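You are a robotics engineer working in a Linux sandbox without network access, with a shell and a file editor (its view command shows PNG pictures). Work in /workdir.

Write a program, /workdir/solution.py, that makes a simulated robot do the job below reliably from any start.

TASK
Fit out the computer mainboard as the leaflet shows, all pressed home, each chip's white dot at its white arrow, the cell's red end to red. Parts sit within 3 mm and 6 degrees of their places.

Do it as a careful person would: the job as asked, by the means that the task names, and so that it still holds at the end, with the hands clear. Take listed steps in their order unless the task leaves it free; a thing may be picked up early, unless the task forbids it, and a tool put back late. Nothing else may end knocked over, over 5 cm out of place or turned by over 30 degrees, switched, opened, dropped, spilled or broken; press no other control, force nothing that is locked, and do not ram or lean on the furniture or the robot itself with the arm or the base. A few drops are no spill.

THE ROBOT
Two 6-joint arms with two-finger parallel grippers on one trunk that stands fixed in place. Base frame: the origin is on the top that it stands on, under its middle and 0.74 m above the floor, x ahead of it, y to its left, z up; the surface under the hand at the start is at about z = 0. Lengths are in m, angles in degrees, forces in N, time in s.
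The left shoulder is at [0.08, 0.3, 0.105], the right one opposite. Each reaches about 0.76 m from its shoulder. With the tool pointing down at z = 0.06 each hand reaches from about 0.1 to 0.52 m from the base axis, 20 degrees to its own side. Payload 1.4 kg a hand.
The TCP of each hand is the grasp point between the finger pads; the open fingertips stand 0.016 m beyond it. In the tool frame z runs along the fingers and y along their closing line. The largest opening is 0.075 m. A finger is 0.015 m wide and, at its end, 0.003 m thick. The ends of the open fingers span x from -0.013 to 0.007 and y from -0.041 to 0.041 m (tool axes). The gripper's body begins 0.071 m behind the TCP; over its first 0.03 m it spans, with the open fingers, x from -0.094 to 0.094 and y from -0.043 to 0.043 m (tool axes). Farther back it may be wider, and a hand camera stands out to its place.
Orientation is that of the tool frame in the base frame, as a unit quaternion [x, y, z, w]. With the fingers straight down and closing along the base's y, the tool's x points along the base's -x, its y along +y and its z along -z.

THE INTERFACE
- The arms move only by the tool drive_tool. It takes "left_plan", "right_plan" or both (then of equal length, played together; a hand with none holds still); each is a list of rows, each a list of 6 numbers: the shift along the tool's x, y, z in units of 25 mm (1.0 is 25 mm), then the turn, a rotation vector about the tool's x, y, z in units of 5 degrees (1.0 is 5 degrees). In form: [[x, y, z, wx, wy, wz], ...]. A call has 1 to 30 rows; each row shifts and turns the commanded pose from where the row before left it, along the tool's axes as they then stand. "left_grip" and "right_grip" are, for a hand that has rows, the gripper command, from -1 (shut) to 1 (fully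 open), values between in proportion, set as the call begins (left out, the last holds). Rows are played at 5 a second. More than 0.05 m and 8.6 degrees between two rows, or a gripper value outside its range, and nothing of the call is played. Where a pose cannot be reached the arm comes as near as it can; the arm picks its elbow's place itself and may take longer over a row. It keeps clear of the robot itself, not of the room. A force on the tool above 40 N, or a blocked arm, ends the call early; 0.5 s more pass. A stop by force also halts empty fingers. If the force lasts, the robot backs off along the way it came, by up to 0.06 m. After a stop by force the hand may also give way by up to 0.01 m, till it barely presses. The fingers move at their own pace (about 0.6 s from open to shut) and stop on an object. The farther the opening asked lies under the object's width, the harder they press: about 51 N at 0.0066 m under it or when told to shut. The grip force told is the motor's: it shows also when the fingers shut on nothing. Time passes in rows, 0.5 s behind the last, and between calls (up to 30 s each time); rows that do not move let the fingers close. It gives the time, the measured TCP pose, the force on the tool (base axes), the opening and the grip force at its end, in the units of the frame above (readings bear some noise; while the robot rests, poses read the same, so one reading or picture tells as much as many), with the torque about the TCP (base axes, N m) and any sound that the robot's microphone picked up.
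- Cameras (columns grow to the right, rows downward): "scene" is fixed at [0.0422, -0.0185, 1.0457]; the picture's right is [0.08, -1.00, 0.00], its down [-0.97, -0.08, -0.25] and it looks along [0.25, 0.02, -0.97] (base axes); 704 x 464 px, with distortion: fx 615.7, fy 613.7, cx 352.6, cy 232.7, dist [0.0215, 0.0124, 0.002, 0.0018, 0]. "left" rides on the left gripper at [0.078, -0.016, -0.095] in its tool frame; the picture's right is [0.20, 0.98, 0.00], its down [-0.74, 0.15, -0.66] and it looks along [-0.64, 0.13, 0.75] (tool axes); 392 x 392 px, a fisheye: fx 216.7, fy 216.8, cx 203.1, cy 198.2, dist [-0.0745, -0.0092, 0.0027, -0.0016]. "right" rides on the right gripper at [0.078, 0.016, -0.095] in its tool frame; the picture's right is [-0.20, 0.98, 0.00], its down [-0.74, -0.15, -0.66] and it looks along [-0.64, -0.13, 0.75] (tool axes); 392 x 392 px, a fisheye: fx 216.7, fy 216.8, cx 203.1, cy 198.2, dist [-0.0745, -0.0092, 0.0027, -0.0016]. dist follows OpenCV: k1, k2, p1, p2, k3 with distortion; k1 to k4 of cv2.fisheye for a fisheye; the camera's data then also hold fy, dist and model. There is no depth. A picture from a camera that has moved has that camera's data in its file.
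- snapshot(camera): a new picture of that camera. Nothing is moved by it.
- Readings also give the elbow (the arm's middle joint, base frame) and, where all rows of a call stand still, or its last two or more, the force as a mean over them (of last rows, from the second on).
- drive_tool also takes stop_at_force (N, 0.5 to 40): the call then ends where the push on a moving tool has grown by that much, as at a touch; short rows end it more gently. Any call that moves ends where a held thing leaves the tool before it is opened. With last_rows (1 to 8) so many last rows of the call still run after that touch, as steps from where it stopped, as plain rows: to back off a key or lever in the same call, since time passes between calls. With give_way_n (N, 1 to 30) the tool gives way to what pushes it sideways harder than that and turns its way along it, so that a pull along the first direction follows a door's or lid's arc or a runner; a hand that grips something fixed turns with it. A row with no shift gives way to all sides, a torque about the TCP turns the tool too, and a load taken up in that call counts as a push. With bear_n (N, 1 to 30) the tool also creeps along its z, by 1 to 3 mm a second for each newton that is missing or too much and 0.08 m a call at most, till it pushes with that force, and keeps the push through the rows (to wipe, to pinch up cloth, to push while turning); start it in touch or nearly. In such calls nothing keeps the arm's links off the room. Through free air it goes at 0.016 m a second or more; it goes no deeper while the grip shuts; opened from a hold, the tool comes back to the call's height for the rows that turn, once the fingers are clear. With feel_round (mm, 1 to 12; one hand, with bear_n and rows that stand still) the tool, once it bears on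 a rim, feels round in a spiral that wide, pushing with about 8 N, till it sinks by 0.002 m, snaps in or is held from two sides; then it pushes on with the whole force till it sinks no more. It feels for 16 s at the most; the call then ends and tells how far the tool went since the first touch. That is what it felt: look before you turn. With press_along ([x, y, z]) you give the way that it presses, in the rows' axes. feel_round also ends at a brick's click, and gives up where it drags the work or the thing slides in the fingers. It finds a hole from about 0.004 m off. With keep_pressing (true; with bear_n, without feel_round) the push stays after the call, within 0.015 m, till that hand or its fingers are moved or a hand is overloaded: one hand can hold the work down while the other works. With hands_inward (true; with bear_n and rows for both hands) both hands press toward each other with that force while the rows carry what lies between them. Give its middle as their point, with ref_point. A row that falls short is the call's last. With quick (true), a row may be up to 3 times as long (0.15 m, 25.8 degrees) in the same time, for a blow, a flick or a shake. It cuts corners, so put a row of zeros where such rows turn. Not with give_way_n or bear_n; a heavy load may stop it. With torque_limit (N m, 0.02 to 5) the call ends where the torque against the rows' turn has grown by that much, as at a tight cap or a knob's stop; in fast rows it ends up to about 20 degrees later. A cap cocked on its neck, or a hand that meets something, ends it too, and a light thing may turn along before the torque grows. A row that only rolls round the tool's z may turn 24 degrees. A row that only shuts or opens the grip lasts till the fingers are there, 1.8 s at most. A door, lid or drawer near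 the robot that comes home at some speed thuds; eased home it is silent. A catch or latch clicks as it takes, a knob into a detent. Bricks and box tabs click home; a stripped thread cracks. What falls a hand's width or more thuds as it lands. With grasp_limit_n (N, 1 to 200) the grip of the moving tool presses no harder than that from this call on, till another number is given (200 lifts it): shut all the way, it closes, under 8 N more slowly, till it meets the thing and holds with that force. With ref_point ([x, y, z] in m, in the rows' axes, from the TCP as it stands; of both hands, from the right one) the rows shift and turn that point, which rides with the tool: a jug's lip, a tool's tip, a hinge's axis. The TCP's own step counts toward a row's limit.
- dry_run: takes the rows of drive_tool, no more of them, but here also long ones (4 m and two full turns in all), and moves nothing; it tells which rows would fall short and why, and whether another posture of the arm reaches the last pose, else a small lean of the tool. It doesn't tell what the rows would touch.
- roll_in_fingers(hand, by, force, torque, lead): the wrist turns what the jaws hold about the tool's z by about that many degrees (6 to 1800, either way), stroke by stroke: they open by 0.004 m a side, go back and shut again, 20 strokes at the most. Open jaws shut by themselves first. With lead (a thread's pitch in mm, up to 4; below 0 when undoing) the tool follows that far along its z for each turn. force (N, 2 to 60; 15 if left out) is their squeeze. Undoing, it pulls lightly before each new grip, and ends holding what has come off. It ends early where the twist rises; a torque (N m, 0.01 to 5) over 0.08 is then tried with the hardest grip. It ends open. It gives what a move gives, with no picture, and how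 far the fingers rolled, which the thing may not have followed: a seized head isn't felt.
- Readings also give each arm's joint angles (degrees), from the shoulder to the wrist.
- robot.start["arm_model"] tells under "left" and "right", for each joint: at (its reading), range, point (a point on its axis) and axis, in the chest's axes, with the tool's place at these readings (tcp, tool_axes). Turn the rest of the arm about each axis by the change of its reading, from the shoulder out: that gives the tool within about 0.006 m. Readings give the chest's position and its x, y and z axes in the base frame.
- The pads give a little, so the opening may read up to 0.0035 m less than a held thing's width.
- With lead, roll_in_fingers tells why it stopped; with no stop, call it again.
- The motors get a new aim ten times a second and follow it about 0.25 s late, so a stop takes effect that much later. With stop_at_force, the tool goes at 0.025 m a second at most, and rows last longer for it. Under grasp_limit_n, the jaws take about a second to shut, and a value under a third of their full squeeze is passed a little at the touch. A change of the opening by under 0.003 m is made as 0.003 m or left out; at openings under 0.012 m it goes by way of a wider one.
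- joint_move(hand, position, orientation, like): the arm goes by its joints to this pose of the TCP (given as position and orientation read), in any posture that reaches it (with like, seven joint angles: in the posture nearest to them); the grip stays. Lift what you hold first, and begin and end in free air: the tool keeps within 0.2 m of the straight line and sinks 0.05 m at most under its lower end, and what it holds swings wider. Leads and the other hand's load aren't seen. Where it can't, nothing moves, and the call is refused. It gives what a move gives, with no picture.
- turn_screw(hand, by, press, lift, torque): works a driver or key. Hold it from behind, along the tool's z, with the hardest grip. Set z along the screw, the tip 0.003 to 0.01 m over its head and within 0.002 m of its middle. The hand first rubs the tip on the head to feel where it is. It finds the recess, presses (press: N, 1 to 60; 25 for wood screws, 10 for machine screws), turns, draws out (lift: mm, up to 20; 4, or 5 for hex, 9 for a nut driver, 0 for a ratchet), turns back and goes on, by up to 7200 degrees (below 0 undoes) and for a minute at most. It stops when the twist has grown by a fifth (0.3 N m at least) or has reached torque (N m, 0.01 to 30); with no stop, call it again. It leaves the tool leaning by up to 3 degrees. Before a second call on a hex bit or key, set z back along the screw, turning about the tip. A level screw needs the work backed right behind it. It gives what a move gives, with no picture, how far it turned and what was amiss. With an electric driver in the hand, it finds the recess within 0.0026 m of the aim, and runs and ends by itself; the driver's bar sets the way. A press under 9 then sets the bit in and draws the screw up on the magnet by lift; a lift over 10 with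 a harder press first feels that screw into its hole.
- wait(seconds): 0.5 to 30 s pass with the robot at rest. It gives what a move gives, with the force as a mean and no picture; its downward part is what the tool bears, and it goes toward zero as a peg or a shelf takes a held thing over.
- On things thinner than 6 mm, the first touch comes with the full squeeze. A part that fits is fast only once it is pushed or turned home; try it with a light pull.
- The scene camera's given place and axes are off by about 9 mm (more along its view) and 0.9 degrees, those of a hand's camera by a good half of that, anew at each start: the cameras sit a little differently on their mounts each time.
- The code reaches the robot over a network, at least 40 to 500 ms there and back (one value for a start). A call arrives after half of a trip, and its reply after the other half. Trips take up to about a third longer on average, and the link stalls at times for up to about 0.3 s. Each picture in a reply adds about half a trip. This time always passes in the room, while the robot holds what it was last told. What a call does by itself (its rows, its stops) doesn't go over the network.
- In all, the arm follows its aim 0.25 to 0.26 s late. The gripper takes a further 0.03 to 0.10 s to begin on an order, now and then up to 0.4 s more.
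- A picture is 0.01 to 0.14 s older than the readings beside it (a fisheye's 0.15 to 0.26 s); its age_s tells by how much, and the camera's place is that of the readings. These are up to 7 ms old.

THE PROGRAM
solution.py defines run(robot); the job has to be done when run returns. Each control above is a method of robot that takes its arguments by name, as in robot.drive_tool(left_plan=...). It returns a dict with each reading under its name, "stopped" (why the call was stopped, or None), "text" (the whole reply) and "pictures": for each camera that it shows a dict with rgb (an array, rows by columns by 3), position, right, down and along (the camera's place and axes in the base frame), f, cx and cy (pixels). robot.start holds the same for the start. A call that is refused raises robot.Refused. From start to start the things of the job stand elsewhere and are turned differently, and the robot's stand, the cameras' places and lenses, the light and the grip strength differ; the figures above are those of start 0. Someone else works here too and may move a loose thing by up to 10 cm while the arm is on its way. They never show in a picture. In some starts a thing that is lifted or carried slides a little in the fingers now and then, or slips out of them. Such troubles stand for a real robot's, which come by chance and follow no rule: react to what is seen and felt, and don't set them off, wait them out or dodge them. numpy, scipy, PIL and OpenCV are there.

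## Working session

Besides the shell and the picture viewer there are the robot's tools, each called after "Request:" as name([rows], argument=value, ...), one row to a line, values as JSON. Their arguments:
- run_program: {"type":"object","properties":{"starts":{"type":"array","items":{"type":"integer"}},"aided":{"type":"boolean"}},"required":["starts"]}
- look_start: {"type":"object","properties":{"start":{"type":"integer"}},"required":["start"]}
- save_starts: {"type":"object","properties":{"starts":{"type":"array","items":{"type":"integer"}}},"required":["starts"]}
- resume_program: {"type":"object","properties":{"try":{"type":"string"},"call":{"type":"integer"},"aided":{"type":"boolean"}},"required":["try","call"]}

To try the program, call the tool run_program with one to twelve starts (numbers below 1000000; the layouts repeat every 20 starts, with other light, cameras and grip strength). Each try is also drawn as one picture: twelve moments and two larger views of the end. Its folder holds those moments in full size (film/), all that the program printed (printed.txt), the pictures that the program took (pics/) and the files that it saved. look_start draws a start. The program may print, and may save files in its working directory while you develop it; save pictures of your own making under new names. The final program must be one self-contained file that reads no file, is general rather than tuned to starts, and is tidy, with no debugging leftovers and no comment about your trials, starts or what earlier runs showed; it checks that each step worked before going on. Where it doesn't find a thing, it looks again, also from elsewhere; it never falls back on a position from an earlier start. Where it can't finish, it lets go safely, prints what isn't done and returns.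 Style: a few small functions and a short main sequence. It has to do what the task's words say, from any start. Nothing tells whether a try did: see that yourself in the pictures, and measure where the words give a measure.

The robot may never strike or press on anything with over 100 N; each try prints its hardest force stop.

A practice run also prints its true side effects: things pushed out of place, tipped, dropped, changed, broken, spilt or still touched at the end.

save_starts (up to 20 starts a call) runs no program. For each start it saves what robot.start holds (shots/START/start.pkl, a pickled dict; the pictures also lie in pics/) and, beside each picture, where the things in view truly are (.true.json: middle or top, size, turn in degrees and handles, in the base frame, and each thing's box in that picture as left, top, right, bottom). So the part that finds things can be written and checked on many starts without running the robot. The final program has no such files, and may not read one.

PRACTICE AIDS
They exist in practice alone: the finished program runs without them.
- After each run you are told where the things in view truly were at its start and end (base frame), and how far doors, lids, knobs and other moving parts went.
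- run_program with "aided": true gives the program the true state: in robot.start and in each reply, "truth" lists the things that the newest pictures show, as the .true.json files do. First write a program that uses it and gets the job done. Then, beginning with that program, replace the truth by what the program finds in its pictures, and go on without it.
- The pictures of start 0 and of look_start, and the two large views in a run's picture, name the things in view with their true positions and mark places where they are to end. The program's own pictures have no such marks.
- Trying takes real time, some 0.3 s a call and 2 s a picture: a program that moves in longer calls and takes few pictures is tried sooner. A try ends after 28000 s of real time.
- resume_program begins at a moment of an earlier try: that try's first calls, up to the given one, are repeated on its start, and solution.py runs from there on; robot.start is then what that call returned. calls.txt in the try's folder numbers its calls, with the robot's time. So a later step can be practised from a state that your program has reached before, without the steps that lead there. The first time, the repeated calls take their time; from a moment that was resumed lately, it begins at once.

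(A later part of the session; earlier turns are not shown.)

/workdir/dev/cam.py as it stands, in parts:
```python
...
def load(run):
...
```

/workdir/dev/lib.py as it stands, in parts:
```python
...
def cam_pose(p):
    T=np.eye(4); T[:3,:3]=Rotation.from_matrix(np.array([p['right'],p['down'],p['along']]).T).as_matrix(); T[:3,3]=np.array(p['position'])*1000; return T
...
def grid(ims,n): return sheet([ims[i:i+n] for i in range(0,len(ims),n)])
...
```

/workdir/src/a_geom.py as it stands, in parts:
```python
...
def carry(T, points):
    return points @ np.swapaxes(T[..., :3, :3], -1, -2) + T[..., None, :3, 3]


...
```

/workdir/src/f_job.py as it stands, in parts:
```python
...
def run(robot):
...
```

```bash
cd /workdir && cat src/f_job.py
```

```text
# ---------------------------------------------------------------- looking around

def park(arm):
    if abs(arm.aim - arm.parked).max() > 0.5:
        arm.travel(arm.parked)


def bring(arm, joints, opening=None):
    """Move an arm a long way, after the other one has made room."""
    for other in arm.scene.arms:
        if other is not arm:
            park(other)
    arm.travel(joints, opening)


def go_to_see(arms, target, height, yaw=0):
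    """Hold a hand that high over the target, turned by about that yaw from its reach; gives the arm, or None."""
    ways = [(arm, target[:2] - arm.foot) for arm in arms]
    for lean, turn, (arm, way) in product((0, -12, 12, -24, -36), (0, 25, -25, 50, -50), sorted(ways, key=lambda w: norm(w[1]))):
        T = upright(*target, np.degrees(np.arctan2(way[1], way[0])) + yaw + turn, lean) @ pose(-12, 0, -height)
        joints = arm.joints_for(T, 3)
        if joints is not None and hand_room(T[None], 75, arm.surroundings(), most=16.0)[0] > 9 and arm.folds_clear(joints):
            bring(arm, joints, 75)
            return arm
    return None


def views_of(arms, sights):
    """Pictures of the sights, each given as x, y, z, the hand's height above that and its yaw."""
    arms_there = (go_to_see(arms, np.array(sight[:3], float), *sight[3:]) for sight in sights)
    return [arm.look() for arm in arms_there if arm]


def quality_of(part, Ts, views, scene):
    """How well the colours in the views bear out each of these poses of a part, from -1 to 1."""
    return part.looks.quality(np.array(Ts), views, [evidence(view, part.looks.colours, scene.known(part)) for view in views])


def find_board(scene):
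    """Find the mat from where the arms stand, then let each arm learn its errors over the board."""
    for lift, swing in ((0, 0), (10, 0), (10, 20)):
        for arm in scene.arms:
            arm.drive(arm.parked + [arm.sign * swing, -lift, 0, 0, 0, 0], opening=75)
        kit, quality = find_kit([arm.snap() for arm in scene.arms], (360, 0), 200, (0,))
        if quality > 0.15:
            break
    else:
        raise Trouble('the board is not in sight')
    for arm in scene.arms:
        arm.stand = inv(kit)
    for arm in scene.arms:
        for x, y in ((0, 200), (-40, 240), (40, 180)):
            if go_to_see([arm], np.array([x, arm.sign * y, MAT_TOP]), 105) and arm.fit_fingers(arm.snap()):
                break
        views = views_of([arm], [(0, arm.sign * 95, BOARD_TOP, 85, 0), (-15, arm.sign * 75, BOARD_TOP, 62, -60 * arm.sign)])
        if max([view.fit for view in views], default=0) < 0.45:
            raise Trouble('the board is not recognised')


def heed_dot(chip, views):
    """Turn a chip's pose round if the pictures show its dot at the other end."""
    chip.views = chip.views + views
    if chip.kind == 'chip' and dot_lead(chip, chip.views) < -1.5:
        chip.lay(chip.T @ HALF_TURN, chip.spread)


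def sort_out(scene, kind, views):
    """Tell which of the parts of a kind lies on which rest, and which way round."""
    parts, rests = [part for part in scene.parts if part.kind == kind], np.array(RESTS[kind])
    for part in parts:
        part.T = None
    fits = np.array([quality_of(part, [*rests, *rests @ HALF_TURN], views, scene).reshape(2, -1) for part in parts])
    for i, j in zip(*linear_sum_assignment(fits.max(1), maximize=True)):
        if fits[i, :, j].max() > -0.35:
            turned = kind != 'chip' and fits[i, 1, j] > fits[i, 0, j] + 0.05
            parts[i].lay(rests[j] @ HALF_TURN if turned else rests[j], ON_REST)
            heed_dot(parts[i], views)


def survey(scene):
    """Find the board, what lies on the rests beside it, and roughly where the other parts lie."""
    for kind, rests in RESTS.items():
        for part, rest in zip([part for part in scene.parts if part.kind == kind], rests):
            part.lay(rest, ON_REST)
    find_board(scene)
    right = views_of(scene.arms[1:], [(x, y, MAT_TOP, 95, yaw) for x, y, yaw in (
        (-150, -130, 0), (-130, -250, 0), (-70, -360, 0), (10, -260, 0), (60, -370, 0), (125, -280, 0))])
    left = views_of(scene.arms[:1], [(x, y, 28, 75, 0) for x, y in ((55, 270), (-25, 300), (-85, 270))])
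    for kind in RESTS:
        sort_out(scene, kind, left if kind == 'chip' else right)
    for part in scene.parts:
        if part.kind not in RESTS:
            T, quality = lying(part, part.looks, right, scene.known(), np.array([0, -270]), 220)
            if quality > 0.15:
                part.lay(T)


def inspect(scene, part, T):
    """Look closely from three sides at what may be the part; tells whether it is."""
    before, middle = part.last, carry(T, part.middle[None])[0]
    part.lay(T)
    views = views_of(scene.arms, [(*middle, 68, yaw) for yaw in (-60, 0, 60)])
    T, quality = lying(part, part.looks, views, scene.known(part), middle, 30)
    if part.kind == 'chip' and before is not None and T[:3, 1] @ before[:3, 1] < 0:
        T = T @ HALF_TURN
    part.lay(T)
    off, _, fit, _ = align(views, [part], scene.known(), part.pivot, LOOSE)
    if quality < 0.25 or fit < 0.35:
        part.T, part.last = None, before
        return False
    part.lay(about(part.pivot, off) @ T, LOOSE)
    part.views = []
    heed_dot(part, views)
    return True


def hunt(scene, part):
    """Find a part: first where it was last seen, then farther and farther from there."""
    if part.T is not None and inspect(scene, part, part.T):
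        return
    near = [] if part.last is None else [part.last[:2, 3]]
    places = np.array(list(product((-160, -30, 100), range(-375, 400, 125))), float)
    tried = []
    for place in near + sorted(places, key=lambda place: norm(place - (near[0] if near else (0, -300)))):
        views = views_of(scene.arms, [(*place, MAT_TOP, 105, 0)])
        if views:
            T, quality = lying(part, part.looks, views, scene.known(), place, 105)
            if quality > 0.25 and all(norm(T[:3, 3] - other) > 20 for other in tried):
                tried.append(T[:3, 3])
                if inspect(scene, part, T):
                    return
    raise DeadEnd('it is nowhere to be seen')


# ---------------------------------------------------------------- handling

# How far a part may be from where it is thought to be: pushed aside, firm in the fingers, slid in the fingers.
NUDGED, FIRM, SLID = spread_of(6, 6, 0.5, 1, 1, 8), spread_of(0.7, 0.4, 0.6, 0.4, 1.2, 0.5), spread_of(3, 0.4, 2, 0.4, 8, 0.5)
NUDGES = (0, 0), (0, 0), (-0.9, 0), (0.9, 0), (0, 1.2), (0, -1.2), (-1.7, 0), (1.7, 0)


def hover(arm, H, opening=None):
    """Bring the tool to a safe height over the pose H."""
    height = next((height for height in (HOVER, 27) if arm.joints_for(approach(H, height), 1.5) is not None), 20)
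    bring(arm, arm.goal(approach(H, height)), opening)


def as_seen(part, T, view):
    """The part at the pose T in the colours to look for in a view from right above it."""
    return repainted(part.at(T), view) if part.kind == 'can' else part.at(T)


def recheck(arm, part, planned):
    """Look at a part that is about to be gripped, and correct its pose."""
    view = arm.look()
    T, _ = refit(view, as_seen(part, part.T, view), arm.scene.known(part), part.pivot, part.spread, NUDGED)
    if quality_of(part, [T], [view], arm.scene)[0] < -0.3:
        part.T = None
        raise Trouble('it no longer lies where it was seen')
    part.lay(T, part.spread)
    heed_dot(part, [view])
    if norm(carry(part.T, part.corners) - carry(planned, part.corners), axis=1).max() > 5:
        part.spread = None
        raise Trouble('it lies otherwise than it seemed')


def pick(arm, part, grip):
    planned = part.T
    hover(arm, part.T @ grip.T, max(45, grip.width + GAPE))
    recheck(arm, part, planned)
    arm.go(approach(part.T @ grip.T, 16), opening=grip.width + GAPE)
    recheck(arm, part, planned)
    H = part.T @ grip.T
    arm.settle(approach(H, 6), (1.2, 1.2, 2, 2, 2, 2), 3)
    arm.settle(H, (0.9, 0.9, 0.5, 2, 2, 1.5), 12)
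    arm.drive(opening=0, rest=4)
    arm.part, arm.width, part.T = part, grip.width, None
    arm.held = poses(step(arm.T, H) * [1, 0, 1, 0, 1, 0]) @ inv(grip.T)
    if not arm.holds:
        release(arm)
        raise Trouble('the fingers missed it')
    arm.rise(HOVER)


def release(arm):
    part, arm.part = arm.part, None
    part.lay(arm.T @ arm.held)
    arm.drive(opening=max(arm.width, arm.opening) + GAPE - 1, rest=3)
    arm.rise(30)


def look_at_load(arm):
    """Learn where the hand is, and how the part sits in its fingers."""
    view = copy(arm.look())
    *view.hand, load = view.hand
    T, fit = refit(view, as_seen(arm.part, load.T, view), arm.scene.known(), arm.T @ pose(z=TIP - 4), FIRM, SLID)
    if fit > 0.3:
        arm.held = inv(arm.T) @ T


def press(arm, part, home):
    """Bring the part down on its home and press, harder and harder till it snaps in; tells whether it has entered."""
    arm.drive(arm.goal(pose(z=1) @ home @ inv(arm.held)) + arm.aim - arm.joints, pace=3, rest=1)
    start, point = arm.aim, carry(arm.held, np.array([part.faces[0].middle]))[0]
    for force in (9, 18, 26, 32):
        arm.drive(start + arm.push(arm.joints, point, force), pace=4)
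        entered = arm.snapped or (arm.T @ arm.held)[2, 3] < home[2, 3] + 1.5
        if force > 10 and (arm.snapped or not entered):
            break
    arm.drive(arm.joints, pace=10, rest=1)
    return entered


def press_on_top(arm, part, home):
    """Press a part that has entered its socket the rest of the way, with the shut fingertips."""
    T, (x, y, _) = arm.T, part.faces[0].middle
    tip = carry(T, np.array([[np.clip(-150 * T[2, 0], -6, 6), 0, TIP]]))[0]
    arm.held = inv(pose(*carry(home, np.array([[x, y, part.high[:, 2].max()]]))[0] - tip) @ T) @ home
    arm.go(pose(z=12) @ home @ inv(arm.held), opening=0, rest=4)
    arm.look()
    arm.settle(pose(z=5.5) @ home @ inv(arm.held), (0.7, 0.7, 1.2, 2, 2, 2), 10)
    press(arm, part, home)
    arm.rise(25)


def insert(arm, part, home):
    def over(height, x=0, y=0):
        return pose(x, y, height) @ home @ inv(arm.held)

    hover(arm, over(0))
    arm.snapped = False
    for nudge in NUDGES:
        arm.go(over(part.rise + 10))
        look_at_load(arm)
        arm.settle(over(part.rise + 4), (1, 1, 1.5, 1.5, 1.5, 1), 3)
        look_at_load(arm)
        arm.settle(over(part.rise + 1.8, *nudge), (0.45, 0.6, 1.2, 1, 1, 0.6), 15)
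        if press(arm, part, pose(*nudge) @ home):
            break
    else:
        raise Trouble('it does not go into its socket')
    release(arm)
    for _ in range(2):
        if not arm.snapped:
            press_on_top(arm, part, home)
    part.lay(home)
    if not arm.snapped:
        raise Trouble('it does not snap in')
    if quality_of(part, [home], [arm.look()], arm.scene)[0] < -0.45:
        part.T = None
        raise Trouble('it is not in its place')
    part.done, part.spread = True, ON_REST


def put_down(arm, T):
    hover(arm, T @ inv(arm.held))
    look_at_load(arm)
    arm.go(pose(z=10) @ T @ inv(arm.held))
    arm.settle(pose(z=5) @ T @ inv(arm.held), (0.7, 0.7, 1.5, 2, 2, 1), 4)
    arm.settle(pose(z=0.8) @ T @ inv(arm.held), (1, 1, 0.8, 3, 3, 3), 4)
    release(arm)


def back_off(arm, origin):
    """After trouble: lift the hand, and lay down what it still holds; a chip on the bare mat, else where it was."""
    try:
        arm.rise(15)
        if arm.part:
            part, grip = arm.part, Grip(inv(arm.held), arm.width, 0)
            spots = free_spots(arm, part, pose())[:150] if part.kind == 'chip' else []
            put_down(arm, next((T for T in spots if reaches(arm, T, grip) and has_room(arm, part, T, grip)), origin))
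    except Trouble:
        if arm.part:
            release(arm)


def advance(scene, part):
    """Bring a part home, or a step nearer to it."""
    if part.T is None or part.spread is None:
        hunt(scene, part)
    origin, (arm, grip, target) = part.T, plan(scene.arms, part)
    try:
        pick(arm, part, grip)
        if any(target is home for home in part.homes):
            insert(arm, part, target)
        else:
            put_down(arm, target)
    except Trouble:
        part.setbacks += 1
        back_off(arm, origin)
        raise


def attempt(subject, action, *arguments):
    """Do the action; gives the trouble that it ran into, if any."""
    try:
        action(*arguments)
    except Trouble as trouble:
        print(f'{subject}: {trouble}')
        return trouble


def fit(scene, part):
    for _ in range(7):
        if part.done or isinstance(attempt(part.name, advance, scene, part), DeadEnd):
            return


def run(robot):
    scene = Scene()
    scene.arms = [Arm(robot, side, scene) for side in ('left', 'right')]
    if not attempt('survey', survey, scene):
        for part in scene.parts * 2:
            if part.needs is None or part.needs.done:
                fit(scene, part)
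    for arm in scene.arms:
        attempt('parking', park, arm)
    missing = [part.name for part in scene.parts if not part.done]
    print('Not fitted: ' + ', '.join(missing) if missing else 'All parts are fitted.')
```

```bash
cd /workdir && cat src/c_vision.py src/c_region.py
```

```text
# ---------------------------------------------------------------- pictures

class View:
    """A hand camera's picture, taken from the pose T past the hand's own parts."""

    def __init__(self, picture, T=None, hand=()):
        self.rgb, self.T, self.hand, self.fit = picture['rgb'].astype(np.float32), T, hand, 0
        self.focal, self.centre = np.array([picture['f'], picture['fy']]), np.array([picture['cx'], picture['cy']])
        self.bend, self.tint = np.r_[picture['dist'][3::-1], 1], np.zeros(3)

    def pixels(self, local):
        """Where points, given in the camera's axes, show in the picture."""
        off_axis = np.hypot(local[..., 0], local[..., 1]) + 1e-9
        angle = np.minimum(np.arctan2(off_axis, local[..., 2]), 1.4)
        return local[..., :2] * (angle * np.polyval(self.bend, angle ** 2) / off_axis)[..., None] * self.focal + self.centre

    def project(self, points):
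        return self.pixels(carry(inv(self.T), points))

    def rays(self, pixels):
        flat = (pixels - self.centre) / self.focal
        radius, angles = norm(flat, axis=-1, keepdims=True) + 1e-9, np.linspace(0, 1.4, 500)
        angle = np.interp(radius, angles * np.polyval(self.bend, angles ** 2), angles)
        return np.concatenate([flat * np.sin(angle) / radius, np.cos(angle)], -1) @ self.T[:3, :3].T

    def shows(self, pixels):
        return ((norm((pixels - self.centre) / self.focal, axis=-1) < 0.93)
                & (pixels > 6).all(-1) & (pixels < np.array(self.rgb.shape[1::-1]) - 7).all(-1))


def sample(image, pixels, how=cv2.INTER_LINEAR):
    return cv2.remap(image, pixels.astype(np.float32), None, how)


def outline(view, targets, scene):
    """The targets' edge points that should show in the view: places, pixels, normals and colour steps."""
    points = np.vstack([carry(t.T, t.samples[:, :3]) for t in targets])
    along = np.vstack([t.samples[:, 3:] @ t.T[:3, :3].T for t in targets])
    own = np.vstack([t.colours for t in targets])
    pixels = view.project(points)
    tangent = view.project(points + 0.1 * along) - pixels
    keep = view.shows(pixels) & (norm(tangent, axis=1) > 0.04)
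    points, own, pixels, tangent = points[keep], own[keep], pixels[keep], tangent[keep]
    normal = tangent[:, ::-1] * [-1, 1] / norm(tangent, axis=1, keepdims=True)
    beside = pixels[:, None] + normal[:, None] * np.array([-1.6, -0.25, 0.25, 1.6])[:, None]
    depth, colour = cast(scene + view.hand, view.T[:3, 3], view.rays(beside).reshape(-1, 3))
    depth, colour = depth.reshape(-1, 4) - norm(points - view.T[:3, 3], axis=1)[:, None], colour.reshape(-1, 4, 3)
    change = colour[:, 2] - colour[:, 1]
    contrast = norm(change, axis=1)
    mine = ((colour[:, 1:3] == own[:, None]).all(2) & (abs(depth[:, 1:3]) < 3)).any(1) & (depth[:, 1:3].min(1) > -3)
    keep = mine & (contrast > 35) & (norm(colour[:, [0, 3]] - colour[:, [1, 2]], axis=2).max(1) < 0.3 * contrast)
    return points[keep], pixels[keep], normal[keep], change[keep]


def agreement(gradient, change, penalty):
    """How much of a colour gradient goes the way of the expected colour step."""
    along = (gradient * change).sum(-1) / norm(change, axis=-1)
    return along - penalty * np.sqrt(np.maximum((gradient ** 2).sum(-1) - along ** 2, 0))


def measure(view, pixels, normal, change, reach):
    """How far along its normal each edge really lies, and how clearly it shows."""
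    offsets = np.arange(-reach - 2.5, reach + 2.6, 0.5)
    line = pixels[:, None] + normal[:, None] * offsets[:, None]
    profile = np.mean([sample(view.rgb, line + k * normal[:, None, ::-1] * [1, -1], cv2.INTER_CUBIC) for k in (-1, 0, 1)], 0)
    taps = np.arange(-4, 5)[None] * 0.5
    kernel = taps * np.exp(-taps ** 2)
    kernel /= (kernel * taps).sum()
    offsets, change = offsets[4:-4], change[:, None]
    clear = agreement(cv2.filter2D(profile, -1, kernel)[:, 4:-4], change, 0.7)
    steep = agreement(cv2.filter2D(np.maximum(profile / 255, 0) ** 2.2, -1, kernel)[:, 4:-4], change, 0)
    peak = (steep[:, 1:-1] >= steep[:, :-2]) & (steep[:, 1:-1] > steep[:, 2:])
    worth = np.minimum(clear, 0.15 * norm(change, axis=2) + 0.2 * clear) * np.exp(-0.5 * (offsets / reach) ** 2)
    worth = np.where(peak, worth[:, 1:-1], -1)
    i, j = np.arange(len(worth)), worth.argmax(1) + 1
    a, b, c = steep[i, j - 1], steep[i, j], steep[i, j + 1]
    return offsets[j] + 0.25 * (a - c) / np.minimum(a - 2 * b + c, -1e-9), np.where(worth.max(1) > 0, clear[i, j], 0)


def evolve(score, trials, spread, rounds):
    """The best of the trial steps after some rounds of crossing and shaking the best ones."""
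    rng = np.random.default_rng(0)
    for k in range(rounds):
        best = trials[np.argsort(-score(trials, k))[:40]]
        a, b, c = (best[rng.integers(0, n, 700)] for n in (10, 40, 40))
        trials = np.vstack([best, a + 0.5 * (b - c) + rng.multivariate_normal(np.zeros(6), spread, 700) * 0.1 * 0.8 ** k])
    return best[0]


def rough_step(views, targets, scene, pivot, spread):
    """The step about the pivot, within the spread, that lays the targets' outline on the pictures' edges."""
    rng = np.random.default_rng(0)
    outlines = [outline(view, targets, scene) for view in views]
    blurs = (5, 4, 3, 2.5, 2, 1.5, 1.2)

    def score(trials, k):
        total = -0.02 * (trials @ inv(spread) * trials).sum(1)
        for view, (points, _, normal, change) in zip(views, outlines):
            i = rng.permutation(len(points))[:300]
            if len(i):
                pixels = view.pixels(carry(inv(view.T) @ pivot @ poses(trials) @ inv(pivot), points[i]))
                soft = cv2.GaussianBlur(view.rgb, (0, 0), blurs[k])
                gradient = (sample(soft, pixels + normal[i]) - sample(soft, pixels - normal[i])) * blurs[k] / 2
                total += np.clip(agreement(gradient, change[i], 0.5), 0, 12).mean(1)
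        return total

    return evolve(score, rng.multivariate_normal(np.zeros(6), spread, 3000), spread, len(blurs))


def align(views, targets, scene, pivot, spread, rough=False):
    """Fit the targets to the edges in the views, by one step about the pivot with the given covariance.

    Gives the step, its remaining covariance, and the share and number of the edge points that then fit.
    """
    before = [t.T for t in targets]
    total = rough_step(views, targets, scene, pivot, spread) if rough else np.zeros(6)
    left, fits = spread, np.zeros(0, bool)
    for reach in (4, 3, 2, 2):
        moved = pivot @ poses(total)
        for target, T in zip(targets, before):
            target.T = moved @ inv(pivot) @ T
        rows = []
        for view in views:
            points, pixels, normal, change = outline(view, targets, scene)
            if len(points):
                shifted = view.project(carry(pivot @ poses(total + 0.01 * np.eye(6)) @ inv(moved), points))
                rows.append(np.c_[((shifted - pixels) * normal).sum(2).T / 0.01,
                                  np.transpose(measure(view, pixels, normal, change, reach))])
        if not rows:
            break
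        slopes, off, clear = np.vstack(rows)[:, :6], *np.vstack(rows)[:, 6:].T
        more = np.zeros(6)
        for width in reach * np.array([1, 0.5, 0.3, 0.2]):
            weight = np.clip(clear / 12, 0, 1) ** 2 / (1 + ((off - slopes @ more) / width) ** 2) ** 2
            left = inv(slopes.T @ (slopes * weight[:, None]) + inv(spread))
            more = left @ (slopes.T @ (weight * off) - inv(spread) @ total)
        total, fits = total + more, (abs(off - slopes @ more) < 0.7) & (clear > 3)
    for target, T in zip(targets, before):
        target.T = T
    return total, left, fits.sum() / max(len(fits), 1), fits.sum()


def refit(view, thing, scene, pivot, usual, wide):
    """A thing's pose in a view, within the usual spread unless one within the wide spread fits far better; and the fit."""
    near, far = (align([view], [thing], scene + [thing], pivot, spread, spread is wide) for spread in (usual, wide))
    off, _, fit, _ = far if far[3] > 1.25 * near[3] + 6 and far[2] > 0.55 else near
    return about(pivot, off) @ thing.T, fit


def spread_of(*sigmas):
    return np.diag(np.square(sigmas, dtype=float))


# ---------------------------------------------------------------- finding things by their colours

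WAYS = Rotation.random(300, 0).apply([0, 0, 1])
FACES = poses([(0, 0, 0, *turn, 0) for turn in ((0, 0), (0, 90), (0, -90), (90, 0), (-90, 0), (0, 180))])
COARSE = np.dstack(np.meshgrid(*[np.arange(98) * 4 + 1.5] * 2))


def shades(rgb):
    """Brightness and two hues, on a log scale."""
    return np.log(np.add(rgb, 12.0)) @ np.array([[0.333, 0.707, -0.408], [0.333, 0, 0.816], [0.333, -0.707, -0.408]])


def likeness(seen, colour):
    """How likely the shades are on a face of the colour, be it in light, shadow or glare."""
    own = shades(colour)
    strength, (a, b) = norm(own[1:]), own[1:] / norm(own[1:])
    widths = np.array([0.5 if colour in (METAL, GAPS, CAPS) else 0.35, 0.05 + 0.25 * strength, 0.045 + 0.06 * strength])
    off = (seen - own) @ np.array([[1, 0, 0], [0, a, -b], [0, b, a]]) / widths
    return (1 + (off ** 2).sum(-1) / 6) ** -4.5 / (1000 * widths.prod())


def backdrop(view, scene):
    """The colours that the known things give the picture, coarsely; not a number where that is unknown."""
    colours = cast(scene + view.hand, view.T[:3, 3], view.rays(COARSE).reshape(-1, 3))[1].reshape(98, 98, 3)
    colours[(colours == HAND).all(2) | ~view.shows(COARSE)] = np.nan
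    return colours


def tint_of(view, scene):
    """The camera's colour cast, told by the mat."""
    mat = (backdrop(view, scene) == MAT).all(2)
    return np.median(shades(sample(view.rgb, COARSE)[mat]), 0) - shades(MAT) if mat.sum() > 150 else view.tint


def evidence(view, colours, scene):
    """For each colour a map from 1 (the pixel has it, and the scene doesn't explain that) to -1."""
    seen, behind = shades(cv2.GaussianBlur(view.rgb, (0, 0), 0.7)) - view.tint, backdrop(view, scene)

    def widened(mask, by):
        return cv2.dilate(np.kron(np.uint8(mask), np.ones((4, 4), np.uint8)), np.ones((by, by))) > 0

    usual = np.zeros(seen.shape[:2])
    for colour in np.unique(behind[~np.isnan(behind[..., 0])], axis=0):
        there = widened((behind == colour).all(2), 7)
        usual[there] = np.maximum(usual[there], likeness(seen[there], tuple(colour)))
    maps = []
    for colour in colours:
        own, floor = likeness(seen, colour), 0.05 * likeness(shades(colour), colour)
        maps.append((own - usual - floor) / (own + usual + 1.5 * floor))
        if colour == GAPS:
            grooves = cv2.morphologyEx(np.float32(seen[..., 0]), cv2.MORPH_BLACKHAT, np.ones((7, 7)))
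            maps[-1] = np.clip(cv2.blur(grooves, (5, 5)) / 0.05 - 1.5, -1, maps[-1])
    return np.where(widened(np.isnan(behind[..., 0]), 3), np.nan, maps)


class Looks:
    """Coloured points on a thing's outside, and how much each of them shows in each of the WAYS."""

    def __init__(self, thing, n):
        points, normals, owners, area = thing.skin(n)
        plain = [solid.colour != VAGUE for solid in thing.solids]
        self.points, self.normals, owners = (a[np.take(plain, owners)] for a in (points, normals, owners))
        self.colours = sorted({thing.solids[k].colour for k in owners})
        self.paint = np.array([self.colours.index(thing.solids[k].colour) for k in owners])
        self.mirrors = np.array([colour == METAL for colour in self.colours])[self.paint]
        self.middle, alone = thing.middle, [thing.at(pose())]
        telling = np.array([2 if colour in (GOLD, YELLOW, RED, BLUE, GAPS) else 1 for colour in self.colours])[self.paint]
        self.shown = np.zeros((len(WAYS), len(owners)), np.float32)
        for shown, way in zip(self.shown, WAYS):
            rays = self.points - 3000 * way
            free = cast(alone, 3000 * way, rays / norm(rays, axis=1, keepdims=True))[0] > norm(rays, axis=1) - 0.3
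            shown[:] = np.maximum(self.normals @ way, 0) * free * telling * area

    def score(self, Ts, views, maps):
        """How far the views bear out each of the poses, and how much of the thing they could show."""
        total, area = np.zeros((2, len(Ts)))
        dull = ~self.mirrors | (Ts[:, 2, :3] @ self.normals.T > 0.6)
        for view, values in zip(views, maps):
            local = carry(np.float32(inv(view.T) @ Ts), np.float32(self.points))
            to_eye = np.einsum('ni,nij->nj', view.T[:3, 3] - Ts[:, :3, 3], Ts[:, :3, :3]) - self.middle
            x, y = np.moveaxis(np.clip(view.pixels(local) + 0.5, 0, 391).astype(int), -1, 0)
            found = values[self.paint, y, x]
            weight = self.shown[(to_eye @ WAYS.T).argmax(1)] * dull * ~np.isnan(found) * 150 ** 2 / (local ** 2).sum(2)
            total, area = total + (weight * np.nan_to_num(found)).sum(1), area + weight.sum(1)
        return total, area

    def quality(self, Ts, views, maps):
        total, area = self.score(Ts, views, maps)
        return total / (area + 30)


def repainted(part, view):
    """A held part with its bare metal in the colours that it mirrors in the view."""
    points, _, owners, _ = part.skin(600)
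    points, solids = carry(part.T, points), [copy(solid) for solid in part.solids]
    rays = points - view.T[:3, 3]
    distances = norm(rays, axis=1)
    shown = cast([part] + view.hand, view.T[:3, 3], rays / distances[:, None])[0] > distances - 0.3
    seen = sample(view.rgb, view.project(points)[None])[0]
    for k, solid in enumerate(solids):
        if solid.colour == METAL and sum(shown & (owners == k)) > 5:
            solid.colour = tuple(np.median(seen[shown & (owners == k)], 0).tolist())
    return Thing(solids, part.T)


def search(looks, views, maps, Ts, shake, lay=lambda Ts: Ts):
    """Climb from the trial poses to the best one; `lay` puts poses on the ground. Also tells how well it fits."""
    rng = np.random.default_rng(0)

    def rate(Ts):
        totals = np.concatenate([looks.score(Ts[i:i + 500], views, maps)[0] for i in range(0, len(Ts), 500)])
        return totals, carry(Ts, looks.middle[None])[:, 0]

    Ts = lay(Ts)
    totals, middles = rate(Ts)
    for keep, size in ((60, 1), (50, 0.8), (40, 0.6), (25, 0.5), (15, 0.4), (10, 0.3), (6, 0.2), (3, 0.12), (1, 0.08)):
        best = np.argsort(-totals * 0.985 ** middles[:, 2])[:keep]
        steps = rng.normal(size=(20 + 200 // keep, len(best), 6)) * shake * size
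        steps[0] = 0
        pivots = poses(np.c_[middles[best], np.zeros((len(best), 3))])
        Ts = lay((about(pivots, steps) @ Ts[best]).reshape(-1, 4, 4))
        totals, middles = rate(Ts)
        heirs = (totals * 0.96 ** middles[:, 2]).reshape(-1, len(best)).argmax(0) * len(best) + np.arange(len(best))
        Ts, totals, middles = Ts[heirs], totals[heirs], middles[heirs]
    return Ts[0], looks.quality(Ts, views, maps)[0]


def lying(thing, looks, views, scene, centre, radius):
    """The likeliest pose of a thing that lies any way up within the radius of the centre, and how well that fits."""
    rng, n = np.random.default_rng(0), 6000
    ground, maps = skyline(scene), [evidence(view, looks.colours, scene) for view in views]
    places = np.array([(*(centre[:2] + d), 0) for d in product(np.arange(-radius, radius + 1, 3.0), repeat=2)])
    places[:, 2] = ground(places) + np.ptp(thing.corners, axis=0).min() / 2
    signs = np.zeros(len(places))
    for view, values in zip(views, maps):
        x, y = np.clip(view.project(places), 0, 391).astype(int).T
        signs += cv2.blur(np.nan_to_num(values).max(0), (7, 7))[y, x]
    odds = np.maximum(signs, 0) ** 2 * (places[:, 2] < 70) + 1e-6
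    places = places[rng.choice(len(places), n, p=odds / odds.sum())]
    tilts = np.c_[np.zeros((n, 3)), rng.normal(size=(n, 2)) * rng.choice([1, 10, 22], (n, 1)), np.zeros(n)]
    Ts = (poses(np.c_[places, np.zeros((n, 2)), rng.uniform(-180, 180, n)]) @ poses(tilts)
          @ FACES[rng.choice(6, n, p=[0.4, 0.15, 0.15, 0.05, 0.05, 0.2])] @ pose(*-looks.middle))
    support = np.vstack([looks.points[:150], thing.corners[:8], thing.corners[ConvexHull(thing.corners).vertices]])

    def lay(Ts):
        points = carry(Ts, support)
        Ts[:, 2, 3] += (ground(points) - points[..., 2]).max(1)
        return Ts

    return search(looks, views, maps, Ts, [3, 3, 0, 7, 7, 8], lay)


KIT = Looks(Thing(board_shape() + bench_shape()[1:]), 2500)


def find_kit(views, centre, radius, turns):
    """The pose of the mat with the board on it, within the radius of the centre, and how well that fits."""
    maps = [evidence(view, KIT.colours, [Thing(bench_shape()[:1], pose())]) for view in views]
    shifts = np.arange(-radius, radius + 1, 20)
    Ts = poses([(centre[0] + x, centre[1] + y, 0, 0, 0, turn) for x, y, turn in product(shifts, shifts, turns)])
    return search(KIT, views, maps, Ts, [10, 10, 0, 0, 0, 1.5])


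def dot_lead(chip, views):
    """How much more a chip's +y end than its other end shows a light dot and a dark notch, in percent."""
    length, marks = chip.high[0, 1], {1: [], -1: []}
    for view, end in product(views, marks):
        points = carry(chip.T, np.array([(x, end * (length - y), 0) for y in (5.7, 4.9, 4.1, 2, 1.5, 1)
                                         for x in (-0.6, 0, 0.6, -3.8, -3, 3, 3.8)]))
        pixels, distance = view.project(points), norm(points[0] - view.T[:3, 3])
        if distance < 210 and view.shows(pixels).all() and cast(view.hand, view.T[:3, 3], view.rays(pixels))[0].min() > distance:
            light = 100 * shades(sample(view.rgb, pixels.reshape(6, 7, 2), cv2.INTER_CUBIC).clip(0))[..., 0]
            excess = light[:, :3].mean(1) - light[:, 3:].mean(1)
            marks[end].append(excess[:3].mean() - excess[3:].mean())
    return sum(end * sum(found) / (len(found) + 0.5) for end, found in marks.items())
```

```bash
cd /workdir && cat dev/wrap.py; cat tmp/t2.py; cat dev/run.py; cat dev/tr.sh; cat mk.sh
```

```text
# ======== development logging
import pickle, time, traceback
np.set_printoptions(precision=2, suppress=True, linewidth=200)
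LOG, VIEWS, EVENTS, STATE = [], [], [], dict(tag='', truth={}, t=0)
CAP = 1100
_F = open('trace.txt', 'w')
def say(*a):
    print('[%d %.0fs]' % (len(LOG), STATE['t']), *a, file=_F, flush=True)
class Rec:
    def __init__(s, robot): s.robot = robot; s.start = robot.start; s.Refused = robot.Refused
    def __getattr__(s, name):
        def call(**kw):
            if len(LOG) > CAP: raise RuntimeError('call cap')
            r = getattr(s.robot, name)(**kw); LOG.append((name, kw, {k: v for k, v in r.items() if k != 'pictures'})); STATE['t'] = r.get('time', STATE['t'])
            x = extra_text(r)
            if x and name == 'drive_tool': say('   TEXT', x[:200])
            return r
        return call
def extra_text(r):
    return ' | '.join(l for l in r['text'].split('\n') if l and not l.startswith(('time', 'left_', 'right_', 'chest', 'left joints', 'right joints', 'stops so far')))
def hook(owner, name):
    def deco(f):
        g = globals() if owner is None else None
        old = g[name] if g else getattr(owner, name)
        new = lambda *a, **k: f(old, *a, **k)
        if g: g[name] = new
        else: setattr(owner, name, new)
    return deco
def brief(T): return '(%.1f %.1f %.1f yaw %.0f tilt %.0f)' % (*T[:3, 3], np.degrees(np.arctan2(-T[0, 1], T[1, 1])), np.degrees(np.arccos(min(1, abs(T[2, 2])))) if T[2, 2] < -0.5 and 0 else np.degrees(np.arccos(np.clip(T[2, 2], -1, 1))))
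def world_miss(A, B): return (step(A, B).reshape(2, 3) @ A[:3, :3].T).ravel()
@hook(Arm, 'look')
def _(old, arm, view=None):
    T, st, t = arm.T, arm.stand, time.process_time(); v = old(arm, view)
    say('  look %d %s' % (len(VIEWS), arm.side[0]), arm.T[:3, 3].round(), 'corr', world_miss(T, arm.T).round(1), 'fit %.2f' % v.fit, 'RESTAND' + brief(arm.stand @ inv(st)) if arm.stand is not st else '', 'cpu %.1f' % (time.process_time() - t))
    VIEWS.append(dict(T=v.T, tool=arm.T, open=arm.opening, fit=v.fit, count=0, tag=STATE['tag'], f=v.focal, c=v.centre, bend=v.bend, tint=v.tint, side=arm.side, call=len(LOG), stand=arm.stand,
                      parts={p.name: p.T for p in arm.scene.parts}, load=(arm.part.name, arm.held) if arm.part else None, joints=arm.joints))
    return v
@hook(Arm, 'settle')
def _(old, arm, T, within, tries):
    n = len(LOG); r = old(arm, T, within, tries); say('  settle n=%d' % (len(LOG) - n), world_miss(T, arm.T)); return r
@hook(Arm, 'fit_fingers')
def _(old, arm, view):
    m = arm.mount; r = old(arm, view); say('fingers', r, (arm.mount @ inv(m))[:3, 3]); return r
@hook(Arm, 'drive')
def _(old, arm, *a, **k):
    try: return old(arm, *a, **k)
    finally:
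        if STATE.get('press') is not None:
            r = LOG[-1][2]; say('   press', world_miss(STATE['press'], arm.T @ arm.held), 'F', np.array(r.get(arm.side + '_mean force', r[arm.side + '_ft_force'])).round(1), 'o %.1f' % arm.opening)
@hook(None, 'press')
def _(old, arm, part, home):
    STATE['press'] = min(part.homes, key=lambda h: abs(h - home).sum())
    try: return old(arm, part, home)
    finally: STATE['press'] = None
@hook(None, 'press_on_top')
def _(old, *a):
    say('TROUBLE top press'); print(STATE['tag'], 'top press', len(LOG)); old(*a)
@hook(None, 'look_at_load')
def _(old, arm):
    h = arm.held; STATE['al'] = []; old(arm); say('  in hand', step(pose(), pose(z=4 - TIP) @ arm.held @ inv(h) @ pose(z=TIP - 4)), STATE['al'][-2:], 'o %.1f' % arm.opening)
@hook(None, 'align')
def _(old, *a, **k):
    r = old(*a, **k); STATE.setdefault('al', []).append('%.2f/%d' % r[2:]); return r
@hook(None, 'recheck')
def _(old, arm, part, planned):
    T = part.T
    try: old(arm, part, planned)
    finally: say('  recheck', world_miss(T, part.last), STATE['al'][-2:], 'q', STATE.get('q'))
@hook(None, 'quality_of')
def _(old, part, Ts, *a):
    r = STATE['q'] = old(part, Ts, *a)
    if len(Ts) > 1 or part.spread is None: say('  quality', part.name, r)
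    return r
@hook(None, 'lying')
def _(old, part, *a):
    t = time.process_time(); r = old(part, *a); say('  lying', part.name, brief(r[0] @ pose(*part.middle)), 'q %.2f cpu %.1f' % (r[1], time.process_time() - t)); return r
@hook(None, 'inspect')
def _(old, scene, part, T):
    r = old(scene, part, T); say(' inspect', r, STATE['al'][-1], brief(part.T @ pose(*part.middle)) if r else ''); return r
@hook(None, 'dot_lead')
def _(old, chip, views):
    r = old(chip, views)
    if abs(r) < 30: say('  dot', chip.name, '%.1f' % r)
    return r
@hook(None, 'find_kit')
def _(old, *a):
    r = old(*a); say('  kit', brief(r[0]), '%.2f' % r[1]); return r
@hook(None, 'plan')
def _(old, arms, part):
    t = time.process_time(); arm, g, T = r = old(arms, part)
    say('PLAN', part.name, arm.side, 'from', brief(part.T), 'to', brief(T), 'w %.0f slant %.0f/%.0f yaw %.0f tip %.1f cpu %.1f' % (g.width, slant(part.T @ g.T), slant(T @ g.T), np.degrees(np.arctan2(-(T @ g.T)[0, 1], (T @ g.T)[1, 1])), (g.T @ [0, 0, TIP, 1])[2], time.process_time() - t)); return r
@hook(None, 'pick')
def _(old, arm, part, grip):
    try: old(arm, part, grip)
    finally: say(' picked o %.1f' % arm.opening)
@hook(None, 'attempt')
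def _(old, subject, action, *a):
    STATE['tag'] = subject; say('=====', subject)
    def inner(*b):
        try: action(*b)
        except Trouble as e: say('TROUBLE', e); raise type(e)('%s [%d]' % (e, len(LOG)))
    return old(subject, inner, *a)
@hook(None, 'run')
def _(old, robot):
    try: old(Rec(robot))
    except Exception: print(traceback.format_exc()[-1500:])
    finally:
        print('calls', len(LOG), 'looks', len(VIEWS), 'time %.0f cpu %.0f' % (STATE['t'], time.process_time()), 'presses', sum('   press' in l and 0 for l in []))
        pickle.dump((LOG, VIEWS), open('log.pkl', 'wb'))
exec(open('/workdir/dev/run.py').read())
class Rb: pass
ims=[]
for name in sorted(glob.glob('runs/012*'))+['runs/008_start4','runs/008_start9']:
    name=name[5:]; R=Run(name); st=int(name.split('start')[1]); r=Rb(); r.start=pickle.load(open('shots/%d/start.pkl'%st,'rb'))
    snaps=[i for i,l in enumerate(R.LOG) if l[0]=='snapshot']
    for side in ('left','right'):
        ks=[]; op=75
        for i,l in enumerate(R.LOG):
            if l[0]=='drive_tool': op=l[2][side+'_opening']*1000
            if l[0]=='snapshot' and l[1]['camera']==side and op>74.5: ks.append((snaps.index(i),op))
        arm=Arm(r,side,SCENE); out=''
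        for n,mode in ((4,'mean'),(7,'mean'),(7,'max'),(40,'mean')):
            pics=np.array([cv2.imread(R.files[k])[...,::-1] for k,_ in ks[:n]],np.float32)
            rgb=((pics/255)**2.2).mean(0)**(1/2.2)*255 if mode=='mean' else pics.max(0)
            v=View(dict(r.start['pictures'][side],rgb=rgb),arm.mount,[]); hand=hand_at(pose(),75); bg=[Thing([box(900,900,(200,209),(130,150,160),0)],pose())]
            piv=pose(z=10); piv[:3,:3]=v.T[:3,:3]
            off,_,fit,cnt=align([v],hand[:2],bg+hand,piv,spread_of(4,4,8,.1,.1,.1),True)
            out+=' | %d %s %.2f'%(len(pics),off[:3].round(1),fit)
            if n==7 and mode=='mean' and len(ims)<12:
                hs=[h.at(about(piv,off)@h.T) for h in hand]; ims.append(draw(v,hs[:2],bg+hs,2,(60,130,280,150)))
        print(name[-7:],side[0],'%.1f'%ks[1][1],out)
cv2.imwrite('tmp/m.png',grid(ims,3))
exec(open('/workdir/dev/lib.py').read())
_load('e_plan','f_job')
class Run:
    def __init__(s,name):
        s.d=glob.glob('/workdir/runs/'+name)[0]; s.LOG,s.V=pickle.load(open(s.d+'/log.pkl','rb'))
        s.files=sorted([f for f in glob.glob(s.d+'/pics/*.png') if not f.split('/')[-1].startswith('000_')],key=lambda f:int(f.split('/')[-1].split('_')[0]))
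        s.nsnap=np.cumsum([l[0]=='snapshot' for l in s.LOG]); s.scene=SCENE; s.P={p.name:p for p in SCENE.parts}
    def view(s,i):
        d=s.V[i]; v=View.__new__(View); v.rgb=cv2.imread(s.files[s.nsnap[d['call']-1]-1])[...,::-1].astype(np.float32)
        v.T,v.focal,v.centre,v.bend,v.tint,v.fit,v.d=d['T'],d['f'],d['c'],d['bend'],d['tint'],d['fit'],d
        v.hand=hand_at(d['tool'],d['open'])+[Thing(trunk_shape(-1 if d['side']=='left' else 1),d['stand'])]
        if d['load']: v.hand.append(s.P[d['load'][0]].at(d['tool']@d['load'][1]))
        return v
    def set(s,i):
        for n,T in s.V[i]['parts'].items(): s.P[n].T=T; s.P[n].last=T
    def between(s,a,b): return [i for i,d in enumerate(s.V) if a<=d['call']<=b]
SCENE=Scene()
# sh dev/tr.sh RUN FROM TO : trace lines between two call numbers
awk -v a=$2 -v b=$3 '{n=substr($1,2)+0; if(n>=a&&n<=b) print}' runs/$1/trace.txt | sed -E 's/ cpu [0-9.]+//; s/ [0-9]+s\]/]/; s/  +/ /g; s/\[ /[/g; s/ \]/]/g' | cut -c1-170
cd /workdir; cat src/a_geom.py src/b_model.py src/c_vision.py src/c_region.py src/d_arm.py src/e_plan.py src/f_job.py "$@" > solution.py
```

```bash
cd /workdir && cat dev/lib.py | head -70; python - <<'E'
import json,glob
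d=json.load(open(glob.glob('shots/0/pics/*scene*.true.json')[0]))
print(type(d)); 
for t in (d if isinstance(d,list) else d.get('things',d)): print(str(t)[:220])
E
```

```text
import sys,pickle,json,glob,copy,time
def _load(*names):
    for n in names: exec(compile(open('/workdir/src/%s.py'%n).read(),n,'exec'),globals())
_load('a_geom','c_vision')
np.set_printoptions(precision=2,suppress=True,linewidth=180)
def cam_pose(p):
    T=np.eye(4); T[:3,:3]=Rotation.from_matrix(np.array([p['right'],p['down'],p['along']]).T).as_matrix(); T[:3,3]=np.array(p['position'])*1000; return T
def tool_pose(r,side):
    T=np.eye(4); T[:3,:3]=Rotation.from_quat(r[side+'_orientation']).as_matrix(); T[:3,3]=np.array(r[side+'_position'])*1000; return T
def show(view,gamma=0.7): return (255*(np.clip(view.rgb[...,::-1],0,255)/255.)**gamma).astype(np.uint8)
def draw(view,targets,scene,sc=3,crop=None,gamma=0.7):
    im=cv2.resize(show(view,gamma),None,fx=sc,fy=sc,interpolation=cv2.INTER_CUBIC)
    P,uv,n,dc=outline(view,targets,scene)
    if len(P):
        d,s=measure(view,uv,n,dc,2)
        for a,e,q in zip(uv,d,s): cv2.circle(im,tuple(int(z) for z in ((a+0.5)*sc-0.5).round()),1,(0,255,255) if abs(e)<0.7 and q>3 else (0,0,255),-1)
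    if crop: x,y,w,h=crop; im=im[int(y*sc):int((y+h)*sc),int(x*sc):int((x+w)*sc)]
    return im
def sheet(rows):
    n=max(len(r) for r in rows); return np.vstack([np.hstack(r+[np.zeros_like(rows[0][0])]*(n-len(r))) for r in rows])
def grid(ims,n): return sheet([ims[i:i+n] for i in range(0,len(ims),n)])
def zoom(v,P,half,n=300,gamma=0.7,up=(0,0,1),things=(),label=None):
    P=np.array(P,float); t=v.T[:3,3]; d=P-t; L=norm(d); d/=L
    r=np.cross(d,up)
    if norm(r)<0.2: r=np.cross(d,[1,0,0])
    r/=norm(r); w=np.cross(d,r)
    g=np.linspace(-half,half,n); W=P+g[None,:,None]*r+g[:,None,None]*w
    im=sample(show(v,gamma),v.project(W.reshape(-1,3)).reshape(n,n,2),cv2.INTER_LANCZOS4)
    for th in things:
        Q=carry(th.T,th.samples[:,:3])-t; ray=Q/norm(Q,axis=1)[:,None]; vis=cast(list(things)+v.hand,t,ray)[0]>norm(Q,axis=1)-1
        s=L/(Q@d); x=(Q@r*s+half)/(2*half)*(n-1); y=(Q@w*s+half)/(2*half)*(n-1)
        for a,b,k in zip(x[vis],y[vis],s[vis]):
            if k>0 and 0<=a<n-2 and 0<=b<n-2: im[int(round(b)):int(round(b))+2,int(round(a)):int(round(a))+2]=(255,0,255)
    cv2.putText(im,label or '%.0f %.0f %.0f'%tuple(t-P),(2,12),0,.4,(0,255,255),1)
    return im
def best_views(B,P,k,minang=14):
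    c=[]; P=np.array(P,float)
    for v in B:
        uv=v.project(P[None]); Q=P-v.T[:3,3]
        if not v.shows(uv)[0] or norm(uv-v.centre)>175: continue
        if (cast(v.hand,v.T[:3,3],v.rays(uv+np.array([[0,0],[12,0],[-12,0],[0,12],[0,-12]])))[0]<norm(Q)).any(): continue
        c.append((norm(Q)*getattr(v,'dull',1),v))
    c.sort(key=lambda a:a[0]); out=[]
    for _,v in c:
        d=v.T[:3,3]-P; d/=norm(d)
        if all(d@e<np.cos(np.radians(minang)) for e,_ in out): out.append((d,v))
    return [v for _,v in out[:k]]
def shapefit(groups,build,p,free,reaches=(4,3,3,2,2,2,2,2),prior=3.0):
    """groups: dicts(views, scene, pivot, spread, X); build(p,view,g)->targets (Things) before the group's motion X."""
    for reach in reaches:
        H=np.eye(len(free))/prior**2; b=np.zeros(len(free)); keep=[]; res=[]
        for g in groups:
            g.setdefault('x',np.zeros(6)); JP=[];JC=[];D=[];S=[]
            for v in g['views']:
                X=g['pivot']@poses(g['x'])@inv(g['pivot'])
                tg=build(p,v,g)
                for t in tg: t.T=X@t.T
                P,uv,n,dc=outline(v,tg,g['scene']+tg)
                if len(P)<3: continue
                d,s=measure(v,uv,n,dc,reach)
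                allP=np.vstack([carry(t.T,t.samples[:,:3]) for t in tg])
                from scipy.spatial import cKDTree
                idx=cKDTree(allP).query(P)[1]
                if '_W' not in p or p['_W'][0]!=(id(g),id(v),reach,str(p.get('_it'))):pass
                Wt=[]
                for t in tg:
                    for so in t.solids: Wt.append(edge_weights(so))
                cols=[]
                for k in free:
                    q=dict(p); q[k]+=0.01; t2=build(q,v,g); j=0; out=[]
<class 'dict'>
{'name': 'processor chip', 'centre': [0.393, 0.258, 0.024], 'size': [0.052, 0.016, 0.008], 'yaw': -90.0, 'tilt': 0, 'foot_top_z': [0.02, 0.028], 'box': [194, 163, 225, 175]}
{'name': 'video chip', 'centre': [0.323, 0.346, 0.024], 'size': [0.052, 0.016, 0.008], 'yaw': -90.0, 'tilt': 0, 'foot_top_z': [0.02, 0.028], 'box': [138, 197, 170, 209]}
{'name': 'clock crystal', 'centre': [0.253, 0.346, 0.024], 'size': [0.019, 0.012, 0.008], 'yaw': -90.0, 'tilt': 0, 'foot_top_z': [0.02, 0.028], 'box': [141, 238, 154, 247]}
{'name': 'red-spot program chip', 'centre': [0.323, 0.258, 0.024], 'size': [0.037, 0.016, 0.008], 'yaw': -90.0, 'tilt': 0, 'foot_top_z': [0.02, 0.028], 'box': [193, 201, 216, 212]}
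{'name': 'blue-spot program chip', 'centre': [0.393, 0.346, 0.024], 'size': [0.037, 0.016, 0.008], 'yaw': -90.0, 'tilt': 0, 'foot_top_z': [0.02, 0.028], 'box': [149, 160, 171, 171]}
{'name': 'sound chip', 'centre': [0.463, 0.258, 0.024], 'size': [0.037, 0.016, 0.008], 'yaw': -90.0, 'tilt': 0, 'foot_top_z': [0.02, 0.028], 'box': [206, 126, 226, 138]}
{'name': 'port chip', 'centre': [0.463, 0.346, 0.024], 'size': [0.052, 0.016, 0.008], 'yaw': -90.0, 'tilt': 0, 'foot_top_z': [0.02, 0.028], 'box': [163, 129, 180, 134]}
{'name': 'port chip', 'centre': [0.253, 0.258, 0.024], 'size': [0.052, 0.016, 0.008], 'yaw': 90.0, 'tilt': 0, 'foot_top_z': [0.02, 0.028], 'box': [183, 240, 215, 251]}
{'name': 'clock cell', 'centre': [0.477, -0.209, 0.027], 'size': [0.025, 0.014, 0.014], 'yaw': -90.0, 'tilt': 6, 'foot_top_z': [0.019, 0.035], 'box': [469, 137, 484, 146]}
{'name': 'ceramic fuse', 'centre': [0.482, -0.294, 0.026], 'size': [0.032, 0.006, 0.006], 'yaw': -90.0, 'tilt': 11, 'foot_top_z': [0.022, 0.03], 'box': [526, 141, 533, 145]}
{'name': 'modulator can', 'centre': [0.394, -0.345, 0.021], 'size': [0.044, 0.036, 0.024], 'yaw': -175.0, 'tilt': 21, 'foot_top_z': [0.003, 0.039], 'box': [541, 179, 565, 206]}
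{'name': 'memory module', 'centre': [0.243, -0.229, 0.024], 'size': [0.089, 0.004, 0.021], 'yaw': -90.0, 'tilt': 3, 'foot_top_z': [0.014, 0.035], 'box': [458, 268, 513, 275]}
{'name': 'memory module', 'centre': [0.282, -0.229, 0.024], 'size': [0.089, 0.004, 0.021], 'yaw': -90.0, 'tilt': 3, 'foot_top_z': [0.014, 0.035], 'box': [459, 246, 513, 253]}
{'name': 'memory module', 'centre': [0.321, -0.229, 0.024], 'size': [0.089, 0.004, 0.021], 'yaw': -90.0, 'tilt': 3, 'foot_top_z': [0.014, 0.035], 'box': [460, 224, 513, 230]}
{'name': 'memory module', 'centre': [0.36, -0.229, 0.024], 'size': [0.089, 0.004, 0.021], 'yaw': -90.0, 'tilt': 3, 'foot_top_z': [0.014, 0.035], 'box': [460, 202, 513, 209]}
{'name': 'heat sink', 'centre': [0.195, -0.231, 0.016], 'size': [0.057, 0.019, 0.018], 'yaw': -139.0, 'tilt': 15, 'foot_top_z': [0.0, 0.031], 'box': [469, 284, 500, 318]}
```

```bash
cd /workdir && cat > tmp/t7.py <<'E'
exec(open('/workdir/dev/run.py').read())
OFF={1:(-50,50),2:(0,-100),5:(0,-100),10:(0,50),12:(0,50),13:(-50,-100),17:(-50,0)}
ims=[]
for st in (0,1,2,5,10,13,17,7):
    s=pickle.load(open('shots/%d/start.pkl'%st,'rb')); p=s['pictures']['scene']
    K=np.array([[p['f'],0,p['cx']],[0,p['fy'],p['cy']],[0,0,1]]); Tc=cam_pose(p)
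    o=np.array([363,26,0.])+np.r_[OFF.get(st,(0,0)),0]
    def pr(P):
        L=carry(inv(Tc),np.array(P,float)+o); return cv2.projectPoints(L,np.zeros(3),np.zeros(3),K,np.array(p['dist'],float))[0][:,0]
    im=np.ascontiguousarray(p['rgb'][...,::-1])
    for poly,c in (([(149,369.6,14),(149,-369.6,14),(-149,-369.6,14),(-149,369.6,14)],(0,255,255)),([(158,217,0),(158,-217,0),(336,-217,270),(336,217,270)],(255,0,255))):
        cv2.polylines(im,[pr(poly).round().astype(np.int32)],True,c,1)
    cv2.putText(im,str(st),(5,20),0,.7,(0,255,255),2)
    ims.append(im[:240])
cv2.imwrite('tmp/m.png',grid(ims,2))
E
python tmp/t7.py
```

```text
(no output)
```

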